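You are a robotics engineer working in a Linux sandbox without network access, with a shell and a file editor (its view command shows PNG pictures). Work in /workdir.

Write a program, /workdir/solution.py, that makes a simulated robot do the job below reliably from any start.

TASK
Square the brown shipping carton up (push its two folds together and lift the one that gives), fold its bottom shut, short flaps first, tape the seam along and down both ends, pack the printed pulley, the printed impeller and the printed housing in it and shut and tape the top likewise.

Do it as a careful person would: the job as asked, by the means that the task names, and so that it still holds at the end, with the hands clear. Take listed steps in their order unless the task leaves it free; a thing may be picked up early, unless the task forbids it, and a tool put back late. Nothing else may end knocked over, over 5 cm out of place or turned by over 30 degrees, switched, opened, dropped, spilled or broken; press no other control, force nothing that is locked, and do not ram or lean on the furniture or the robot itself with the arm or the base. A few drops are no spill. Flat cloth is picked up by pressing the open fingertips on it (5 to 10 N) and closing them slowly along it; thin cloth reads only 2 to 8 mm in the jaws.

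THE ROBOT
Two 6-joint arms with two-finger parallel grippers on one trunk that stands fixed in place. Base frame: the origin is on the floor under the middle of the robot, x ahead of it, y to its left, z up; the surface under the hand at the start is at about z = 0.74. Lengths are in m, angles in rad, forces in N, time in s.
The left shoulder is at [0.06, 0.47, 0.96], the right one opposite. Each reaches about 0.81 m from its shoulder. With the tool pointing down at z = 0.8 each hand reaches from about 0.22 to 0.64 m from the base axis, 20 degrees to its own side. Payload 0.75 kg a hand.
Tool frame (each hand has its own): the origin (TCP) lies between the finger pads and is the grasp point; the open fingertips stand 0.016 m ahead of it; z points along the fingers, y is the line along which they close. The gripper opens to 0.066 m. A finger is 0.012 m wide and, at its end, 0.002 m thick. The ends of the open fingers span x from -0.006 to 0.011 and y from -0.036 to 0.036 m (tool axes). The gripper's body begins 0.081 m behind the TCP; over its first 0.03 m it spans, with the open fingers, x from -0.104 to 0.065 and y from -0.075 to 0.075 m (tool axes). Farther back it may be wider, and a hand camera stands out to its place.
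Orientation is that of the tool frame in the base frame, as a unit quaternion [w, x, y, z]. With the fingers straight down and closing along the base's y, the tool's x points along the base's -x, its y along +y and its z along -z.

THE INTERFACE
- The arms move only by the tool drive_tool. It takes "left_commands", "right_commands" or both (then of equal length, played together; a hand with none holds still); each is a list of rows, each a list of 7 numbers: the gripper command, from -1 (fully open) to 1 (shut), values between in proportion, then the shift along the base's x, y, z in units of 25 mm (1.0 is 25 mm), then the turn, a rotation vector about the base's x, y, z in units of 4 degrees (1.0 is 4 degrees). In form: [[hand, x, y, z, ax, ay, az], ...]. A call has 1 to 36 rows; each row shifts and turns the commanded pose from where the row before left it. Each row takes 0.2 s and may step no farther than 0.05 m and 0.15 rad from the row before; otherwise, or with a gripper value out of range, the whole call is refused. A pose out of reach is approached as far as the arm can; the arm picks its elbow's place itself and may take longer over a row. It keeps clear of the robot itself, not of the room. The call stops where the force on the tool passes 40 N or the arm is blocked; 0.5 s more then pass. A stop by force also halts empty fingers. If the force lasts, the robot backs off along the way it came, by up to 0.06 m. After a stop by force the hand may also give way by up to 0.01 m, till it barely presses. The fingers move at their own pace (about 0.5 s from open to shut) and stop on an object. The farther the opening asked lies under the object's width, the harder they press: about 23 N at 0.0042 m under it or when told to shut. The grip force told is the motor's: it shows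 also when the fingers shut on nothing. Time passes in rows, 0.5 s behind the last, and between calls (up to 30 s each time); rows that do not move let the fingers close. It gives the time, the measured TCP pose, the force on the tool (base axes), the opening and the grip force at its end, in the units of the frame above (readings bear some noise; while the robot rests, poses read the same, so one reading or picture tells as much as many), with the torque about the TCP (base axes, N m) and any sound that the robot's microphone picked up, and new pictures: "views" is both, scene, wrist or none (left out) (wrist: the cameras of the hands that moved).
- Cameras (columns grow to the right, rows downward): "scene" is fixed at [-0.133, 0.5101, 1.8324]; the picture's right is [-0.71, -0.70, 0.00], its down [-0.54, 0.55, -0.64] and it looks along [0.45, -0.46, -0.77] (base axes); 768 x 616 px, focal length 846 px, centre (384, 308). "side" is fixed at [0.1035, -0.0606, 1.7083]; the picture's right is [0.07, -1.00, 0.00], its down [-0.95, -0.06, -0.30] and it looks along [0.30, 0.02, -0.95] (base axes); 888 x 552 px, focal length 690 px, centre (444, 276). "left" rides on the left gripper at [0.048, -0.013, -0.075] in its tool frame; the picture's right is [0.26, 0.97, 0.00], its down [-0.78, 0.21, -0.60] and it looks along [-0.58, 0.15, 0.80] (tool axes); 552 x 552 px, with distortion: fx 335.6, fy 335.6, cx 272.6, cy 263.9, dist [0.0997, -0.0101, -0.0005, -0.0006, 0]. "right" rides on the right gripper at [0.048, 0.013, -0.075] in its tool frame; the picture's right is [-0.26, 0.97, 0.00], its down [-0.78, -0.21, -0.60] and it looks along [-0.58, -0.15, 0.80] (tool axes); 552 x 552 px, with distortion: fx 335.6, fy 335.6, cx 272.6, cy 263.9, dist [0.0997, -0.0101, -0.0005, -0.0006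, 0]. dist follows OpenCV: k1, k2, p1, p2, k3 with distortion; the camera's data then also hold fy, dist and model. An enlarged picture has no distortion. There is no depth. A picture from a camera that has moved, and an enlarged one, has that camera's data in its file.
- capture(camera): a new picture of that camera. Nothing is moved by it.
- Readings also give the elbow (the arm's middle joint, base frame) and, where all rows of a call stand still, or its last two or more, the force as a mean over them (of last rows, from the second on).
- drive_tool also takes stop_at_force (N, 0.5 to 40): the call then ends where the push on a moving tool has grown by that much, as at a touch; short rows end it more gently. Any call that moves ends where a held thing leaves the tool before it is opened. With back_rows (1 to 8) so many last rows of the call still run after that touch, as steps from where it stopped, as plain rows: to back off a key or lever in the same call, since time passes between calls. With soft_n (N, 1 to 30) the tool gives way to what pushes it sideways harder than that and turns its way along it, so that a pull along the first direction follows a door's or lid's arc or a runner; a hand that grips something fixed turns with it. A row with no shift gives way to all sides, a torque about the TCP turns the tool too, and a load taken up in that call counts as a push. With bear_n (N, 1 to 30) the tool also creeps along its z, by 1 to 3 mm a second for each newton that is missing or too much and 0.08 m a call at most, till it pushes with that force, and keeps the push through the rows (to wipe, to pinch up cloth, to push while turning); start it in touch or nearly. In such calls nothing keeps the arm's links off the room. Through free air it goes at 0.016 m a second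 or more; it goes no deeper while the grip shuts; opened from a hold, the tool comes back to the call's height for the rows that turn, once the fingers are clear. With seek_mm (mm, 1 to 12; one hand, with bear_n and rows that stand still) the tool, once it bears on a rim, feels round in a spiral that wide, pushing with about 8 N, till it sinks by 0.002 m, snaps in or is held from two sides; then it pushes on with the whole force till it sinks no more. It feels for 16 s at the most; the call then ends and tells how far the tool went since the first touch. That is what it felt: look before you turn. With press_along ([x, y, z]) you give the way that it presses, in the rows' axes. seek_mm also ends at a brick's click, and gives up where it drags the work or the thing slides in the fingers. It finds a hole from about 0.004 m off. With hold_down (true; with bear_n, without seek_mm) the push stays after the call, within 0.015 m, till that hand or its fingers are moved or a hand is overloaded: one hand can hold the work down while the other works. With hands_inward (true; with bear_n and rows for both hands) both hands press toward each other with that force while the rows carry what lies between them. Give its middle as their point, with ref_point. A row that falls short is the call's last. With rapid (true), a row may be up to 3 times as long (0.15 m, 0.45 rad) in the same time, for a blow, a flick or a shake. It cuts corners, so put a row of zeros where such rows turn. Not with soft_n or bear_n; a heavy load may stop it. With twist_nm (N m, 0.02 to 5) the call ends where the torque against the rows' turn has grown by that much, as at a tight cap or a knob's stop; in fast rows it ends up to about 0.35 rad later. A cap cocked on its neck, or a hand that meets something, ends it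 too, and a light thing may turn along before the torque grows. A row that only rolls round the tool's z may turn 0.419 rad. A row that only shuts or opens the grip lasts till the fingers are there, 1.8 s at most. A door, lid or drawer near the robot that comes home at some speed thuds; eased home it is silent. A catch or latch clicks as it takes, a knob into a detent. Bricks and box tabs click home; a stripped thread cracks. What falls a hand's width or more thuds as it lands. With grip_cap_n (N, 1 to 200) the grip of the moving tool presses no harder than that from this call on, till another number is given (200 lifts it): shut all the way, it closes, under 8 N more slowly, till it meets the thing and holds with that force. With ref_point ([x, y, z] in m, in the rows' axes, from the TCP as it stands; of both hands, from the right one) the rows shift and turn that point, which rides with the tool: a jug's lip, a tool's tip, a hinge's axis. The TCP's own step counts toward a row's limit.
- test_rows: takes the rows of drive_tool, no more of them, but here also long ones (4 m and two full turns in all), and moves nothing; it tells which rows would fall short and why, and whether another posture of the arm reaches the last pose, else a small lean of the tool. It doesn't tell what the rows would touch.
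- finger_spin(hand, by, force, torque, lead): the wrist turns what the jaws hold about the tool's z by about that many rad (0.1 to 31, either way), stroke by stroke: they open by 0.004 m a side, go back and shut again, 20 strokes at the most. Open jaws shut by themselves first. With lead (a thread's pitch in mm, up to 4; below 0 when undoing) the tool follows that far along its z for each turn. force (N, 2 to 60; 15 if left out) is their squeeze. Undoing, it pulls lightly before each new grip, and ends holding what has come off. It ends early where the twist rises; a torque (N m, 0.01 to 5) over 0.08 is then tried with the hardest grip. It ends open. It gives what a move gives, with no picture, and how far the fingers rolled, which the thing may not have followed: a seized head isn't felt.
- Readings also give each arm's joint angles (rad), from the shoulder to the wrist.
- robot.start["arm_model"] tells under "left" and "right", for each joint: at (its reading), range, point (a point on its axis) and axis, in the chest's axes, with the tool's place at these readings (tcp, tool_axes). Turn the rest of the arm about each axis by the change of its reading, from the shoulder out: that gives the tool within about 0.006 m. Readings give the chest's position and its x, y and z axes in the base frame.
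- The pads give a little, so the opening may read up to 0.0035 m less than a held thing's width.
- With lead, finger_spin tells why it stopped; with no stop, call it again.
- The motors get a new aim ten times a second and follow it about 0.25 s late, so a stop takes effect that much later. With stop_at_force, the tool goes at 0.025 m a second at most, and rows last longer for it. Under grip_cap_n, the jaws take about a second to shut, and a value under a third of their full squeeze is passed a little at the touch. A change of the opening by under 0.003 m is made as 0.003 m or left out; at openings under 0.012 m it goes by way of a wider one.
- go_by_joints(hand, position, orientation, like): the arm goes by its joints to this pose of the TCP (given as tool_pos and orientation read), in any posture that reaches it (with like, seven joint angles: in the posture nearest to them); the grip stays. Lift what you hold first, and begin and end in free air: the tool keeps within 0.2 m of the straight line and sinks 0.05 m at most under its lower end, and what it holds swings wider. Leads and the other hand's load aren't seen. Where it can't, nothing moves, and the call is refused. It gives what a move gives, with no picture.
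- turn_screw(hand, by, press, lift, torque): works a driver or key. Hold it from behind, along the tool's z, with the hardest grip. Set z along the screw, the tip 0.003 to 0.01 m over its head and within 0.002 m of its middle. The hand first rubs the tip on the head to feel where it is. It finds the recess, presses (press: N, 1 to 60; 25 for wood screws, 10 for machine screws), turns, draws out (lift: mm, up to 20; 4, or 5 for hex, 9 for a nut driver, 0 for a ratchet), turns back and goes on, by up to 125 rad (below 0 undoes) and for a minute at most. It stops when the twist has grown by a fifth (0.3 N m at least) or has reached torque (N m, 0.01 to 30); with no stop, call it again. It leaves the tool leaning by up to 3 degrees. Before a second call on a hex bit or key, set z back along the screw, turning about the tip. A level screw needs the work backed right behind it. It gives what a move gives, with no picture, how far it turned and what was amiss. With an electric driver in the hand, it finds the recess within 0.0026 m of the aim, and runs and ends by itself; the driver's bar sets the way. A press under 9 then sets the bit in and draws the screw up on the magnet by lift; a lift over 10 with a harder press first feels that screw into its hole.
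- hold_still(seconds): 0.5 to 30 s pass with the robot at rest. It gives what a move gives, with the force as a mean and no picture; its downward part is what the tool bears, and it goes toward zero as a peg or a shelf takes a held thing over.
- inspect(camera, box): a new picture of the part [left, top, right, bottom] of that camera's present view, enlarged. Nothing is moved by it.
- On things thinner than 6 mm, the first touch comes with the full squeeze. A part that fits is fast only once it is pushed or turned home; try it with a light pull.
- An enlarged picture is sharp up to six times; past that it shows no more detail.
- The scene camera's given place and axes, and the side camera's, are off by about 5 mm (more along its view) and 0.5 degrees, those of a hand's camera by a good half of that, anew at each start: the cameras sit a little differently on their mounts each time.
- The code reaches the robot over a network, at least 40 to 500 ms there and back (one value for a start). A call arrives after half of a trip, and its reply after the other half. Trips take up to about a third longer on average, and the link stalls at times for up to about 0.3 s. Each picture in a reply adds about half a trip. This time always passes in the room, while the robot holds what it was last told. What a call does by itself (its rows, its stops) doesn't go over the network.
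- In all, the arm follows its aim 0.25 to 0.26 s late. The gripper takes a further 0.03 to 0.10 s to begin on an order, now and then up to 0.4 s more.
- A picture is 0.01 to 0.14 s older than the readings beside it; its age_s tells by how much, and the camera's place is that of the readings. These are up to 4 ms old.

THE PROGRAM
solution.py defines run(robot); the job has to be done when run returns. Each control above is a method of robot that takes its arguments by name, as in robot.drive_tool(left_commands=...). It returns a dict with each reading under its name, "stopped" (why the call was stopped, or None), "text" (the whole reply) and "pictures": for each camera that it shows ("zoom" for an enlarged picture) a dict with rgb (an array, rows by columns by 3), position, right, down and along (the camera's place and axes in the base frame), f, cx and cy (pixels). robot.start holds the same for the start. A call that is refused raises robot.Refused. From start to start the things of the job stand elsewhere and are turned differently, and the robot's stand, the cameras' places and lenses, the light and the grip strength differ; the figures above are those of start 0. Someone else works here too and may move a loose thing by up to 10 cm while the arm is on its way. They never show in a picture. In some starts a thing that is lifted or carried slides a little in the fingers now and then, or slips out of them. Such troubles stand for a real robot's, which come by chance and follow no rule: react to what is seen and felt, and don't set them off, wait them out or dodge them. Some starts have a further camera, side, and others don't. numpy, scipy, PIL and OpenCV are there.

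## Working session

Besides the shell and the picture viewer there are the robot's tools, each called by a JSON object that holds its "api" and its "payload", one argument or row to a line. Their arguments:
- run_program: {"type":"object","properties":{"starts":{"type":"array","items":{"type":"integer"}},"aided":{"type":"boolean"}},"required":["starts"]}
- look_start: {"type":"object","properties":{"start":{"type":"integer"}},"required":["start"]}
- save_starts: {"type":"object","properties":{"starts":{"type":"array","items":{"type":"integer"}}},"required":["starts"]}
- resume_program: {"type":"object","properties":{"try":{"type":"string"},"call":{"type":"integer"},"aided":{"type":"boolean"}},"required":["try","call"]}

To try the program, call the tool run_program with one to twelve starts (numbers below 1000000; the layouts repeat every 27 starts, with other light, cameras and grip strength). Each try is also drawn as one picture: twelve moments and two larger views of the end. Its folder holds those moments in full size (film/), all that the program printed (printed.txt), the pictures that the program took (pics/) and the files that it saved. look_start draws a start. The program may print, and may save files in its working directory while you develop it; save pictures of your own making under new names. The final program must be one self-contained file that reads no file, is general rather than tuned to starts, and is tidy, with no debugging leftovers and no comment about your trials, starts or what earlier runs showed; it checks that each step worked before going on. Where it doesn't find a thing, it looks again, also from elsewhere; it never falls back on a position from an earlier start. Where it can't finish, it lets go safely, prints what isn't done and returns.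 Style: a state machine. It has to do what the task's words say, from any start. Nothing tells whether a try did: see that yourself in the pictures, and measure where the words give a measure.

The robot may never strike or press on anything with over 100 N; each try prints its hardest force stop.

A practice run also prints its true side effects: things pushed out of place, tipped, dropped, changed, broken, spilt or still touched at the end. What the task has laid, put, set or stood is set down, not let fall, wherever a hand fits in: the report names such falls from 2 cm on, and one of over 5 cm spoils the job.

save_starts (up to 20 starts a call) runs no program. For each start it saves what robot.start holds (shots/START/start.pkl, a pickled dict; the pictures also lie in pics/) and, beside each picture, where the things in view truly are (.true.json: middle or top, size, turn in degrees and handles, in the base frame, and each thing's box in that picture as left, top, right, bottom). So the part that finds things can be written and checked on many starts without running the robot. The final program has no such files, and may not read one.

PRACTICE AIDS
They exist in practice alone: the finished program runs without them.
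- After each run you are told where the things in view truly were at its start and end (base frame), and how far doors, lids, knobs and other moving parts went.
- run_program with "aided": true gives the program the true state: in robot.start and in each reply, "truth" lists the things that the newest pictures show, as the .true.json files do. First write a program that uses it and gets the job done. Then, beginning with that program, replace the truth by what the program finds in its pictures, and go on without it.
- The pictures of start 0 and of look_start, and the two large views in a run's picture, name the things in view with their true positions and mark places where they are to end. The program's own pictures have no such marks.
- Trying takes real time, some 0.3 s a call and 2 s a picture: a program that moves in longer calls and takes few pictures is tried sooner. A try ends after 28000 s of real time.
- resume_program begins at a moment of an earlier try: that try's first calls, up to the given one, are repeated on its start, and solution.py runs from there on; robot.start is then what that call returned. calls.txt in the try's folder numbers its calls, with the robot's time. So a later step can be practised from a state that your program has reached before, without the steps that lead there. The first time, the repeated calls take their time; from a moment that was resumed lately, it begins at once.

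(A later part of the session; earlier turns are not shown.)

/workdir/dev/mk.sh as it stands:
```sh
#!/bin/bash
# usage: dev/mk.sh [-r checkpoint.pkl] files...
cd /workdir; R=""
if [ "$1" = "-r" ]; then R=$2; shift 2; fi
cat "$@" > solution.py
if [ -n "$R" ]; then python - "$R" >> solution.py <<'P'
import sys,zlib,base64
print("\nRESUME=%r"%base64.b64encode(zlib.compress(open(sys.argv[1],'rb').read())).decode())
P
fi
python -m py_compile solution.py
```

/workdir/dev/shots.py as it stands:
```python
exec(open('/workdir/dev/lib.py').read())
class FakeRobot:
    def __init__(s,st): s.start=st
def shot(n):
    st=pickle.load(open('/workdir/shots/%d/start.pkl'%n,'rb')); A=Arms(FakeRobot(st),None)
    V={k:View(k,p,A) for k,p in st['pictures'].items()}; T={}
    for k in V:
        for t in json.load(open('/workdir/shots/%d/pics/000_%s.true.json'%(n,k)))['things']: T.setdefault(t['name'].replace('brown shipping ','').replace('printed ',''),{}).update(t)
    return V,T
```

View /tmp/o.png

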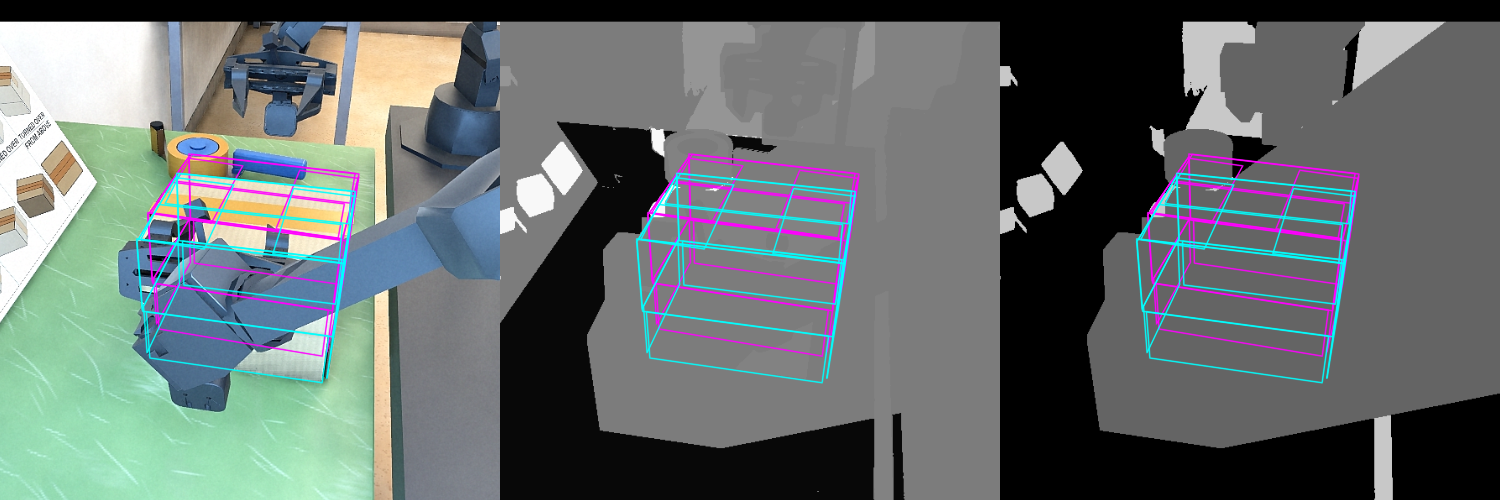

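```bash
cd /workdir; export OMP_NUM_THREADS=1; python dev/dry.py 5 2>&1 | tail -3; dev/mk.sh src/*.py; awk 'length>120' solution.py | wc -l; python -m pyflakes solution.py 2>&1 | head; grep -n -i "open(\|pickle\|trial run\|start [0-9]\|debug\|TEST\b" solution.py | head; wc -l solution.py; head -30 solution.py; tail -12 solution.py; cp solution.py bak/clean_083.py
```

```text
-- 5 The carton is packed and taped shut.
extra lean {-20: 5, -14: 5, -8: 5, -2: 5, -16: 5, -22: 5, -28: 5, -35: 5, -41: 5} t=890 mid 0.395 shelf 0.34 edge 0.19 depth 0.64 clear lay .. pack pack pack ..
   tape_seam2 {'q5': 0.259}
0
python3.13: No module named pyflakes
2207 solution.py
import contextlib
import itertools
import math
import time
from collections import Counter

import cv2
import numpy as np
from scipy.optimize import least_squares
from scipy.spatial.distance import cdist
from scipy.spatial.transform import Rotation

# ---------------------------------------------------------------- geometry

TABLE = 0.74
TIP = 0.016  # from the grasp point to the fingertips
HANDS = ("left", "right")
SIDE, OTHER = {"left": 1.0, "right": -1.0}, {"left": "right", "right": "left"}
rad = math.radians


def vec(*a):
    return np.array(a, float)


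EX, EY, EZ = np.eye(3)


def norm(v):
    return float(np.linalg.norm(v))
        def tool(lean):
            back = HANG * (1 - math.sin(rad(lean))) - np.interp(lean, [50, 84], [0.06, 0])
            R = axes(slanted(ahead, np.interp(lean, [25, 70], [52, 85])), y=self.home.R[:, 1])
            return Pose(level(self.home @ HANGING.p) + ahead * back + EZ * (TABLE + HANG * math.cos(rad(lean))), R)

        ahead = self.home.R[:, 0]
        self.arms.descend({"right": tool(15) + EZ * 0.015}, 0.03, step=0.01)
        self.lower_gun([tool(lean) for lean in np.linspace(15, 84, 12)], grip_cap_n=9)


def run(robot):
    Job(robot).run()
```

{"api": "run_program", "payload": {
  "starts": [401,402,403,404,405,406]
}}

```text
start 401: the program ran to its end; ended at 958 s after 613 calls; force stops 0; side effects: none; picture: runs/083_start401/film.png
truly, at the start (base frame, m): brown shipping carton middle [0.456, -0.159, 0.742], turned -72.0 degrees; printed pulley middle [0.395, 0.019, 0.755], turned -102.0 degrees; brown shipping carton inside top [0.413, -0.173, 0.818], turned -72.0 degrees; printed impeller middle [0.367, 0.132, 0.754], turned 78.0 degrees; printed housing middle [0.486, 0.064, 0.757], turned 175.0 degrees; brown shipping carton left bottom flap middle [0.364, -0.152, 0.748], turned to 0.0 degrees (shut 90.0, open 0.0); brown shipping carton front bottom flap middle [0.371, -0.186, 0.742], turned to 0.0 degrees (shut 90.0, open 0.0); brown shipping carton left wall middle [0.445, -0.126, 0.748], turned to 2.0 degrees (shut 90.0, open 0.0); brown shipping carton back bottom flap middle [0.417, -0.329, 0.751], turned to 0.0 degrees (shut 90.0, open 0.0); brown shipping carton back wall middle [0.501, -0.302, 0.751], turned to 178.0 degrees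 (shut 90.0, open 0.0); brown shipping carton right bottom flap middle [0.431, -0.361, 0.744], turned to -0.0 degrees (shut 90.0, open 0.0); brown shipping carton left top flap middle [0.526, -0.1, 0.748], turned to 0.0 degrees (shut 90.0, open 0.0); brown shipping carton right wall middle [0.512, -0.336, 0.744], turned to 2.0 degrees (shut 90.0, open 0.0); brown shipping carton front top flap middle [0.54, -0.132, 0.742], turned to 0.0 degrees (shut 90.0, open 0.0); red scrap tray middle [0.49, 0.33, 0.754], turned -90.0 degrees; brown shipping carton back top flap middle [0.586, -0.275, 0.751], turned to 0.0 degrees (shut 90.0, open 0.0)
truly, at the end (base frame, m): brown shipping carton middle [0.388, 0.029, 0.793], turned 0.0 degrees; thumb nut middle [0.424, 0.537, 0.834], turned -90.0 degrees; extruder cover middle [0.44, 0.58, 0.831], turned -90.0 degrees; idler lever middle [0.422, 0.578, 0.811], turned -90.0 degrees; blue tape gun middle [0.451, -0.538, 0.769], turned 10.0 degrees; red scrap tray middle [0.49, 0.33, 0.754], turned -90.0 degrees
truly, parts that move: brown shipping carton left bottom flap turns from 90 (shut) to 0 (open) degrees: 0 at the start, 0 to 171.7 on the way, 89.8 at the end; brown shipping carton front bottom flap turns from 90 (shut) to 0 (open) degrees: 0 at the start, 0 to 90.4 on the way, 90 at the end; brown shipping carton left wall turns from 90 (shut) to 0 (open) degrees: 2 at the start, 2 to 135 on the way, 87.4 at the end; brown shipping carton back bottom flap turns from 90 (shut) to 0 (open) degrees: 0 at the start, 0 to 90.4 on the way, 89.9 at the end; brown shipping carton back wall turns from 90 (shut) to 0 (open) degrees: 178 at the start, 45 to 178 on the way, 92.6 at the end; brown shipping carton right bottom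 flap turns from 90 (shut) to 0 (open) degrees: -0 at the start, -0 to 171.5 on the way, 89.7 at the end; brown shipping carton left top flap turns from 90 (shut) to 0 (open) degrees: 0 at the start, -0.7 to 170.5 on the way, 90 at the end; brown shipping carton right wall turns from 90 (shut) to 0 (open) degrees: 2 at the start, 2 to 135 on the way, 87.4 at the end
The carton is packed and taped shut.

start 402: the program ran to its end; ended at 1176 s after 626 calls; force stops 0; side effects: none; picture: runs/083_start402/film.png
truly, at the start (base frame, m): brown shipping carton middle [0.418, -0.142, 0.742], turned -69.0 degrees; printed pulley middle [0.634, -0.069, 0.755], turned 80.0 degrees; brown shipping carton inside top [0.377, -0.158, 0.818], turned -69.0 degrees; printed impeller middle [0.485, 0.178, 0.754], turned -154.0 degrees; printed housing middle [0.352, 0.07, 0.757], turned 36.0 degrees; brown shipping carton front bottom flap middle [0.336, -0.174, 0.742], turned to 0.0 degrees (shut 90.0, open 0.0); brown shipping carton left bottom flap middle [0.327, -0.14, 0.748], turned to 0.0 degrees (shut 90.0, open 0.0); brown shipping carton back bottom flap middle [0.39, -0.314, 0.751], turned to 0.0 degrees (shut 90.0, open 0.0); brown shipping carton left wall middle [0.406, -0.109, 0.748], turned to 2.0 degrees (shut 90.0, open 0.0); brown shipping carton back wall middle [0.472, -0.282, 0.751], turned to 178.0 degrees (shut 90.0, open 0.0); brown shipping carton left top flap middle [0.485, -0.079, 0.748], turned to 0.0 degrees (shut 90.0, open 0.0); brown shipping carton front top flap middle [0.501, -0.11, 0.742], turned to 0.0 degrees (shut 90.0, open 0.0); brown shipping carton back top flap middle [0.555, -0.25, 0.751], turned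 to 0.0 degrees (shut 90.0, open 0.0)
truly, at the end (base frame, m): brown shipping carton middle [0.391, -0.117, 0.793], turned -177.0 degrees; blue tape gun middle [0.49, -0.608, 0.769], turned 6.0 degrees
truly, parts that move: brown shipping carton front bottom flap turns from 90 (shut) to 0 (open) degrees: 0 at the start, 0 to 90.4 on the way, 90 at the end; brown shipping carton left bottom flap turns from 90 (shut) to 0 (open) degrees: 0 at the start, 0 to 170.1 on the way, 89.7 at the end; brown shipping carton back bottom flap turns from 90 (shut) to 0 (open) degrees: 0 at the start, -0.1 to 90.3 on the way, 89.8 at the end; brown shipping carton left wall turns from 90 (shut) to 0 (open) degrees: 2 at the start, 2 to 135 on the way, 87.4 at the end; brown shipping carton back wall turns from 90 (shut) to 0 (open) degrees: 178 at the start, 45 to 178 on the way, 92.6 at the end; brown shipping carton left top flap turns from 90 (shut) to 0 (open) degrees: 0 at the start, 0 to 167.2 on the way, 90.2 at the end; brown shipping carton front top flap turns from 90 (shut) to 0 (open) degrees: 0 at the start, -90.7 to 90.4 on the way, 90.2 at the end; brown shipping carton back top flap turns from 90 (shut) to 0 (open) degrees: 0 at the start, -92.3 to 90.4 on the way, 90.3 at the end
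The carton is packed and taped shut.

start 403: the program ran to its end; ended at 938 s after 604 calls; force stops 0; side effects: none; picture: runs/083_start403/film.png
truly, at the start (base frame, m): brown shipping carton middle [0.374, -0.178, 0.742], turned -91.0 degrees; printed pulley middle [0.492, 0.008, 0.755], turned 18.0 degrees; brown shipping carton inside top [0.33, -0.178, 0.818], turned -91.0 degrees; printed impeller middle [0.331, 0.021, 0.754], turned 16.0 degrees; printed housing middle [0.33, 0.173, 0.757], turned 35.0 degrees; brown shipping carton back wall middle [0.372, -0.328, 0.751], turned to 178.0 degrees (shut 90.0, open 0.0); brown shipping carton back top flap middle [0.461, -0.33, 0.751], turned to 0.0 degrees (shut 90.0, open 0.0); brown shipping carton left wall middle [0.375, -0.143, 0.748], turned to 2.0 degrees (shut 90.0, open 0.0); brown shipping carton front top flap middle [0.463, -0.18, 0.742], turned to 0.0 degrees (shut 90.0, open 0.0); brown shipping carton left top flap middle [0.46, -0.144, 0.748], turned to 0.0 degrees (shut 90.0, open 0.0); brown shipping carton back bottom flap middle [0.283, -0.327, 0.751], turned to 0.0 degrees (shut 90.0, open 0.0); brown shipping carton front bottom flap middle [0.285, -0.177, 0.742], turned to 0.0 degrees (shut 90.0, open 0.0); brown shipping carton left bottom flap middle [0.29, -0.142, 0.748], turned to 0.0 degrees (shut 90.0, open 0.0); leaflet middle [0.715, -0.138, 0.873], turned -103.0 degrees; blue tape gun middle [0.463, -0.565, 0.769], turned 7.0 degrees; red scrap tray middle [0.54, 0.33, 0.754], turned -90.0 degrees
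truly, at the end (base frame, m): brown shipping carton middle [0.377, 0.028, 0.793], turned 1.0 degrees; blue tape gun middle [0.478, -0.567, 0.769], turned 5.0 degrees
truly, parts that move: brown shipping carton back wall turns from 90 (shut) to 0 (open) degrees: 178 at the start, 45 to 178 on the way, 92.6 at the end; brown shipping carton back top flap turns from 90 (shut) to 0 (open) degrees: 0 at the start, -90.8 to 90.3 on the way, 90.1 at the end; brown shipping carton left wall turns from 90 (shut) to 0 (open) degrees: 2 at the start, 2 to 135 on the way, 87.4 at the end; brown shipping carton front top flap turns from 90 (shut) to 0 (open) degrees: 0 at the start, -89.3 to 90.4 on the way, 90.3 at the end; brown shipping carton left top flap turns from 90 (shut) to 0 (open) degrees: 0 at the start, -0.8 to 170.3 on the way, 90.1 at the end; brown shipping carton back bottom flap turns from 90 (shut) to 0 (open) degrees: 0 at the start, 0 to 90.3 on the way, 90 at the end; brown shipping carton front bottom flap turns from 90 (shut) to 0 (open) degrees: 0 at the start, -0.2 to 90.4 on the way, 90 at the end; brown shipping carton left bottom flap turns from 90 (shut) to 0 (open) degrees: 0 at the start, 0 to 171.4 on the way, 89.8 at the end
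The carton is packed and taped shut.

start 404: the program ran to its end; ended at 1165 s after 639 calls; force stops 0; side effects: none; picture: runs/083_start404/film.png
truly, at the start (base frame, m): brown shipping carton middle [0.424, -0.158, 0.742], turned -90.0 degrees; printed pulley middle [0.506, 0.098, 0.755], turned 5.0 degrees; brown shipping carton inside top [0.38, -0.158, 0.818], turned -90.0 degrees; printed impeller middle [0.331, 0.008, 0.754], turned -113.0 degrees; printed housing middle [0.42, 0.157, 0.757], turned 8.0 degrees; brown shipping carton back bottom flap middle [0.334, -0.308, 0.751], turned to 0.0 degrees (shut 90.0, open 0.0); brown shipping carton front bottom flap middle [0.335, -0.158, 0.742], turned to 0.0 degrees (shut 90.0, open 0.0); brown shipping carton left bottom flap middle [0.339, -0.123, 0.748], turned to 0.0 degrees (shut 90.0, open 0.0); brown shipping carton back wall middle [0.423, -0.308, 0.751], turned to 178.0 degrees (shut 90.0, open 0.0); brown shipping carton left wall middle [0.424, -0.123, 0.748], turned to 2.0 degrees (shut 90.0, open 0.0); brown shipping carton right bottom flap middle [0.338, -0.343, 0.744], turned to -0.0 degrees (shut 90.0, open 0.0); brown shipping carton right wall middle [0.423, -0.343, 0.744], turned to 2.0 degrees (shut 90.0, open 0.0); brown shipping carton back top flap middle [0.512, -0.309, 0.751], turned to 0.0 degrees (shut 90.0, open 0.0); brown shipping carton front top flap middle [0.513, -0.159, 0.742], turned to 0.0 degrees (shut 90.0, open 0.0); brown shipping carton left top flap middle [0.509, -0.124, 0.748], turned to 0.0 degrees (shut 90.0, open 0.0); brown shipping carton right top flap middle [0.508, -0.344, 0.744], turned to -0.0 degrees (shut 90.0,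 open 0.0)
truly, at the end (base frame, m): brown shipping carton middle [0.384, 0.031, 0.793], turned 1.0 degrees; thumb nut middle [0.474, 0.537, 0.834], turned -90.0 degrees; idler lever middle [0.472, 0.578, 0.811], turned -90.0 degrees; extruder cover middle [0.49, 0.58, 0.831], turned -90.0 degrees; blue tape gun middle [0.492, -0.516, 0.769], turned 19.0 degrees
truly, parts that move: brown shipping carton back bottom flap turns from 90 (shut) to 0 (open) degrees: 0 at the start, -0.8 to 90.4 on the way, 89.8 at the end; brown shipping carton front bottom flap turns from 90 (shut) to 0 (open) degrees: 0 at the start, -1.7 to 90.4 on the way, 89.9 at the end; brown shipping carton left bottom flap turns from 90 (shut) to 0 (open) degrees: 0 at the start, 0 to 170.2 on the way, 89.7 at the end; brown shipping carton back wall turns from 90 (shut) to 0 (open) degrees: 178 at the start, 45 to 178 on the way, 92.6 at the end; brown shipping carton left wall turns from 90 (shut) to 0 (open) degrees: 2 at the start, 2 to 135 on the way, 87.4 at the end; brown shipping carton right bottom flap turns from 90 (shut) to 0 (open) degrees: -0 at the start, -0 to 171.6 on the way, 89.7 at the end; brown shipping carton right wall turns from 90 (shut) to 0 (open) degrees: 2 at the start, 2 to 135 on the way, 87.4 at the end; brown shipping carton back top flap turns from 90 (shut) to 0 (open) degrees: 0 at the start, -92.2 to 90.3 on the way, 90.1 at the end
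return_gun: stopped in row 5 (right hand): the held thing left the tool; the commanded pose is now the measured one
The carton is packed and taped shut.

start 405: the program ran to its end; ended at 1034 s after 605 calls; force stops 0; side effects: none; picture: runs/083_start405/film.png
truly, at the start (base frame, m): brown shipping carton middle [0.401, -0.113, 0.742], turned -81.0 degrees; printed pulley middle [0.512, 0.267, 0.755], turned -21.0 degrees; brown shipping carton inside top [0.357, -0.119, 0.818], turned -81.0 degrees; printed impeller middle [0.464, 0.101, 0.754], turned -113.0 degrees; printed housing middle [0.661, 0.212, 0.757], turned -10.0 degrees; brown shipping carton left bottom flap middle [0.312, -0.091, 0.748], turned to 0.0 degrees (shut 90.0, open 0.0); brown shipping carton front bottom flap middle [0.313, -0.126, 0.742], turned to 0.0 degrees (shut 90.0, open 0.0); brown shipping carton left wall middle [0.395, -0.078, 0.748], turned to 2.0 degrees (shut 90.0, open 0.0); brown shipping carton back bottom flap middle [0.336, -0.274, 0.751], turned to 0.0 degrees (shut 90.0, open 0.0); brown shipping carton left top flap middle [0.479, -0.065, 0.748], turned to 0.0 degrees (shut 90.0, open 0.0); brown shipping carton back wall middle [0.424, -0.261, 0.751], turned to 178.0 degrees (shut 90.0, open 0.0); brown shipping carton front top flap middle [0.489, -0.099, 0.742], turned to 0.0 degrees (shut 90.0, open 0.0); brown shipping carton right bottom flap middle [0.345, -0.308, 0.744], turned to -0.0 degrees (shut 90.0, open 0.0); brown shipping carton back top flap middle [0.511, -0.247, 0.751], turned to 0.0 degrees (shut 90.0, open 0.0); brown shipping carton right top flap middle [0.513, -0.283, 0.744], turned to -0.0 degrees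 (shut 90.0, open 0.0); blue tape gun middle [0.425, -0.452, 0.769], turned 11.0 degrees
truly, at the end (base frame, m): brown shipping carton middle [0.373, 0.029, 0.793], turned 2.0 degrees; blue tape gun middle [0.438, -0.454, 0.769], turned 11.0 degrees; thumb nut middle [0.474, 0.637, 0.834], turned -90.0 degrees; idler lever middle [0.472, 0.678, 0.811], turned -90.0 degrees; extruder cover middle [0.49, 0.68, 0.831], turned -90.0 degrees
truly, parts that move: brown shipping carton left bottom flap turns from 90 (shut) to 0 (open) degrees: 0 at the start, 0 to 170.6 on the way, 89.7 at the end; brown shipping carton front bottom flap turns from 90 (shut) to 0 (open) degrees: 0 at the start, 0 to 90.4 on the way, 90 at the end; brown shipping carton left wall turns from 90 (shut) to 0 (open) degrees: 2 at the start, 2 to 135 on the way, 87.4 at the end; brown shipping carton back bottom flap turns from 90 (shut) to 0 (open) degrees: 0 at the start, -0.4 to 90.3 on the way, 90 at the end; brown shipping carton left top flap turns from 90 (shut) to 0 (open) degrees: 0 at the start, -1.3 to 165.2 on the way, 90 at the end; brown shipping carton back wall turns from 90 (shut) to 0 (open) degrees: 178 at the start, 45 to 178 on the way, 92.6 at the end; brown shipping carton front top flap turns from 90 (shut) to 0 (open) degrees: 0 at the start, -91 to 90.3 on the way, 90.3 at the end; brown shipping carton right bottom flap turns from 90 (shut) to 0 (open) degrees: -0 at the start, -0 to 171.8 on the way, 89.7 at the end
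The carton is packed and taped shut.

start 406: the program ran to its end; ended at 1065 s after 641 calls; force stops 0; side effects: none; picture: runs/083_start406/film.png
truly, at the start (base frame, m): brown shipping carton middle [0.42, -0.045, 0.742], turned -90.0 degrees; printed pulley middle [0.415, 0.139, 0.755], turned -135.0 degrees; brown shipping carton inside top [0.375, -0.045, 0.818], turned -90.0 degrees; printed impeller middle [0.436, 0.26, 0.754], turned 36.0 degrees; printed housing middle [0.33, 0.195, 0.757], turned -102.0 degrees; brown shipping carton front bottom flap middle [0.331, -0.045, 0.742], turned to 0.0 degrees (shut 90.0, open 0.0); brown shipping carton left bottom flap middle [0.335, -0.01, 0.748], turned to 0.0 degrees (shut 90.0, open 0.0); brown shipping carton back bottom flap middle [0.331, -0.195, 0.751], turned to 0.0 degrees (shut 90.0, open 0.0); brown shipping carton left wall middle [0.42, -0.01, 0.748], turned to 2.0 degrees (shut 90.0, open 0.0); brown shipping carton back wall middle [0.42, -0.195, 0.751], turned to 178.0 degrees (shut 90.0, open 0.0); brown shipping carton left top flap middle [0.505, -0.01, 0.748], turned to 0.0 degrees (shut 90.0, open 0.0); brown shipping carton front top flap middle [0.509, -0.045, 0.742], turned to 0.0 degrees (shut 90.0, open 0.0); brown shipping carton back top flap middle [0.509, -0.195, 0.751], turned to 0.0 degrees (shut 90.0, open 0.0); red scrap tray middle [0.54, 0.43, 0.754], turned -90.0 degrees; blue tape gun middle [0.474, -0.435, 0.769], turned 8.0 degrees
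truly, at the end (base frame, m): brown shipping carton middle [0.362, 0.028, 0.866], turned 180.0 degrees; printed pulley middle [0.324, 0.426, 0.755], turned -121.0 degrees; brown shipping carton inside top [0.362, -0.049, 0.911], turned 180.0 degrees; printed impeller middle [0.346, 0.337, 0.754], turned 21.0 degrees; printed housing middle [0.43, 0.359, 0.757], turned -106.0 degrees; thumb nut middle [0.474, 0.637, 0.834], turned -90.0 degrees; blue tape gun middle [0.556, -0.46, 0.789], turned 173.0 degrees; idler lever middle [0.472, 0.678, 0.811], turned -90.0 degrees; extruder cover middle [0.49, 0.68, 0.831], turned -90.0 degrees; brown shipping carton back wall middle [0.356, -0.126, 0.866], turned to 92.4 degrees (shut 90.0, open 0.0); brown shipping carton back bottom flap middle [0.356, -0.088, 0.917], turned to 90.1 degrees (shut 90.0, open 0.0); red scrap tray middle [0.54, 0.43, 0.754], turned -90.0 degrees
truly, parts that move: brown shipping carton front bottom flap turns from 90 (shut) to 0 (open) degrees: 0 at the start, 0 to 90.4 on the way, 90.3 at the end; brown shipping carton left bottom flap turns from 90 (shut) to 0 (open) degrees: 0 at the start, 0 to 170.2 on the way, 90.2 at the end; brown shipping carton back bottom flap turns from 90 (shut) to 0 (open) degrees: 0 at the start, 0 to 90.4 on the way, 90.1 at the end; brown shipping carton left wall turns from 90 (shut) to 0 (open) degrees: 2 at the start, 2 to 135 on the way, 87.6 at the end; brown shipping carton back wall turns from 90 (shut) to 0 (open) degrees: 178 at the start, 45 to 178 on the way, 92.4 at the end; brown shipping carton left top flap turns from 90 (shut) to 0 (open) degrees: 0 at the start, 0 to 0 on the way, 0 at the end; brown shipping carton front top flap turns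 from 90 (shut) to 0 (open) degrees: 0 at the start, -0.2 to 3.8 on the way, 2 at the end; brown shipping carton back top flap turns from 90 (shut) to 0 (open) degrees: 0 at the start, -1.5 to 1.7 on the way, -0.6 at the end
return_gun: stopped in row 17 (right hand): the held thing left the tool; the commanded pose is now the measured one
seek: the tape gun is not seen
seek: the tape gun is not seen
seek: the tape gun is not seen
seek: the tape gun is not seen
seek: the tape gun is not seen
seek: the tape gun is not seen
seek: the tape gun is not seen
seek: the tape gun is not seen
seek: the tape gun is not seen
Stuck at seek. Not done: taping the bottom, packing the pulley, packing the impeller, packing the housing, taping the top.
```

```bash
cd /workdir; ls runs/083_start406; ls runs/083_start406/pics/*.png | sed 's/.*\///' | tr '\n' ' ' | cut -c1-1800; echo; sed -n 262,300p runs/083_start406/calls.txt | tr '\n' ';'; sed -n '/def fetch_gun/,$p' src/70_job.py
```

```text
calls.txt
film
film.png
pics
printed.txt
solution.py
000_left.png 000_right.png 000_scene.png 000_side.png 001_left.png 001_right.png 002_left.png 002_right.png 004_left.png 004_right.png 005_left.png 005_right.png 007_left.png 007_right.png 008_left.png 008_right.png 014_scene.png 015_side.png 016_scene.png 017_side.png 019_left.png 021_left.png 024_left.png 028_right.png 030_right.png 032_right.png 035_left.png 036_right.png 037_scene.png 038_side.png 041_left.png 042_right.png 043_scene.png 044_side.png 048_left.png 049_scene.png 050_side.png 062_left.png 063_scene.png 064_side.png 067_left.png 068_scene.png 069_side.png 083_left.png 084_scene.png 085_side.png 088_left.png 089_scene.png 090_side.png 101_left.png 102_scene.png 103_side.png 105_left.png 106_right.png 107_scene.png 108_side.png 110_scene.png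 111_side.png 122_left.png 123_right.png 124_scene.png 125_side.png 127_scene.png 128_side.png 156_left.png 157_right.png 158_scene.png 159_side.png 161_scene.png 162_side.png 164_scene.png 165_side.png 178_left.png 179_right.png 180_scene.png 181_side.png 183_scene.png 184_side.png 197_left.png 198_right.png 199_scene.png 200_side.png 202_scene.png 203_side.png 212_left.png 213_right.png 214_scene.png 215_side.png 217_scene.png 218_side.png 236_right.png 237_scene.png 238_side.png 240_right.png 241_scene.png 242_side.png 245_right.png 246_scene.png 247_side.png 258_left.png 270_left.png 336_right.png 337_scene.png 338_side.png 340_right.png 341_scene.png 342_side.png 344_right.png 346_right.png 348_right.png 350_right.png 351_scene.png 352_side.png 354_right.png 356_right.png 358_right.png 360_right.png 361_scene.png 362_side.png 373_right.png 374_scene.png 375_side.png 377_right.png 378_scene.png 379_side.png 381_right.png 383_right.png 385_right.png 387_right.png 388_scene.png 389_side.png 391_right.png 393_right.pn

262 419.6 s drive_tool;263 421.3 s drive_tool;264 422.8 s drive_tool;265 423.9 s drive_tool;266 425.4 s drive_tool;267 426.9 s drive_tool;268 428.3 s drive_tool;269 429.2 s drive_tool;270 430.6 s drive_tool;271 432.1 s drive_tool;272 433.2 s drive_tool;273 434.7 s drive_tool;274 437.5 s drive_tool;275 440.2 s drive_tool;276 441.5 s drive_tool;277 443.1 s drive_tool;278 444.0 s drive_tool;279 444.9 s drive_tool;280 446.9 s drive_tool;281 448.0 s drive_tool;282 449.1 s drive_tool;283 450.6 s drive_tool;284 451.6 s drive_tool;285 453.3 s drive_tool;286 454.2 s drive_tool;287 455.7 s drive_tool;288 457.2 s drive_tool;289 458.2 s drive_tool;290 459.7 s drive_tool;291 461.0 s drive_tool;292 462.4 s drive_tool;293 464.0 s drive_tool;294 465.1 s drive_tool;295 468.4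 s drive_tool;296 469.9 s drive_tool;297 472.5 s drive_tool;298 476.9 s drive_tool;299 477.8 s drive_tool;300 478.9 s drive_tool;    def fetch_gun(self):
        """Takes a gun that lies amiss by the end of its handle, and lifts it until it hangs in the fingers."""
        def path(grip):
            high = Pose(vec(0.42, np.clip(end[1], -0.6, -0.35), TABLE + HANG + 0.045), axes(-EZ, y=level(grip.R[:, 1])))
            lift = [(grip + EZ * 0.04).toward(high, t) for t in np.linspace(0, 1, 5)]
            return [grip - grip.R[:, 2] * 0.05, grip, *lift]

        def choices(skew):
            grips = (Pose(end, axes(slanted(heading(rad(azimuth)), dip), y=turn(EZ * rad(skew)) @ self.gun.R[:, 1]))
                     for dip in (90, 78, 66, 54) for azimuth in range(0, 360, 30))
            return [grip for grip in grips if abs(grip.R[2, 1]) < 0.45 and
                    (grip @ HAND_BODY)[:, 2].min() > TABLE - 0.006 and arms.ease("right", path(grip)) > 0.02]

        self.seek_gun(self.visits["fetch_gun", len(self.taped)] - 1)
        arms, end = self.arms, self.gun @ HANGING.p + EZ * 0.002
        heights = stamp(self.heights("gun"), [self.gun @ TAPE_ROLL, self.gun @ GUN_FRAME])
        grip = roomiest(arms, "right", next(filter(None, map(choices, (0, 10, -10, 20, -20))), []), heights)
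        if grip is None:
            raise Trouble("the tape gun is out of reach")
        hover, grip, *lift = path(grip)
        arms.grip["right"] = opening(0.056)
        arms.descend({"right": hover}, 0.07)
        arms.settle(["right"])
        arms.move({"right": grip}, step=0.012)
        self.held["right"] = "gun"
        arms.set_grip({"right": SHUT})
        self.check_hold("right")
        self.seat(HANGING)
        arms.follow({"right": lift}, step=0.02, rest=3, grip_cap_n=9)
        arms.set_grip({"right": SHUT}, grip_cap_n=200)
        return "lay_gun"

    def lay_gun(self):
        """Tips the hanging gun toward its plate, sets its nose on the table and lowers the handle."""
        def tool(lean):
            back = HANG * (1 - math.sin(rad(lean))) - np.interp(lean, [50, 84], [0.06, 0])
            R = axes(slanted(ahead, np.interp(lean, [25, 70], [52, 85])), y=self.home.R[:, 1])
            return Pose(level(self.home @ HANGING.p) + ahead * back + EZ * (TABLE + HANG * math.cos(rad(lean))), R)

        ahead = self.home.R[:, 0]
        self.arms.descend({"right": tool(15) + EZ * 0.015}, 0.03, step=0.01)
        self.lower_gun([tool(lean) for lean in np.linspace(15, 84, 12)], grip_cap_n=9)


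def run(robot):
    Job(robot).run()
```

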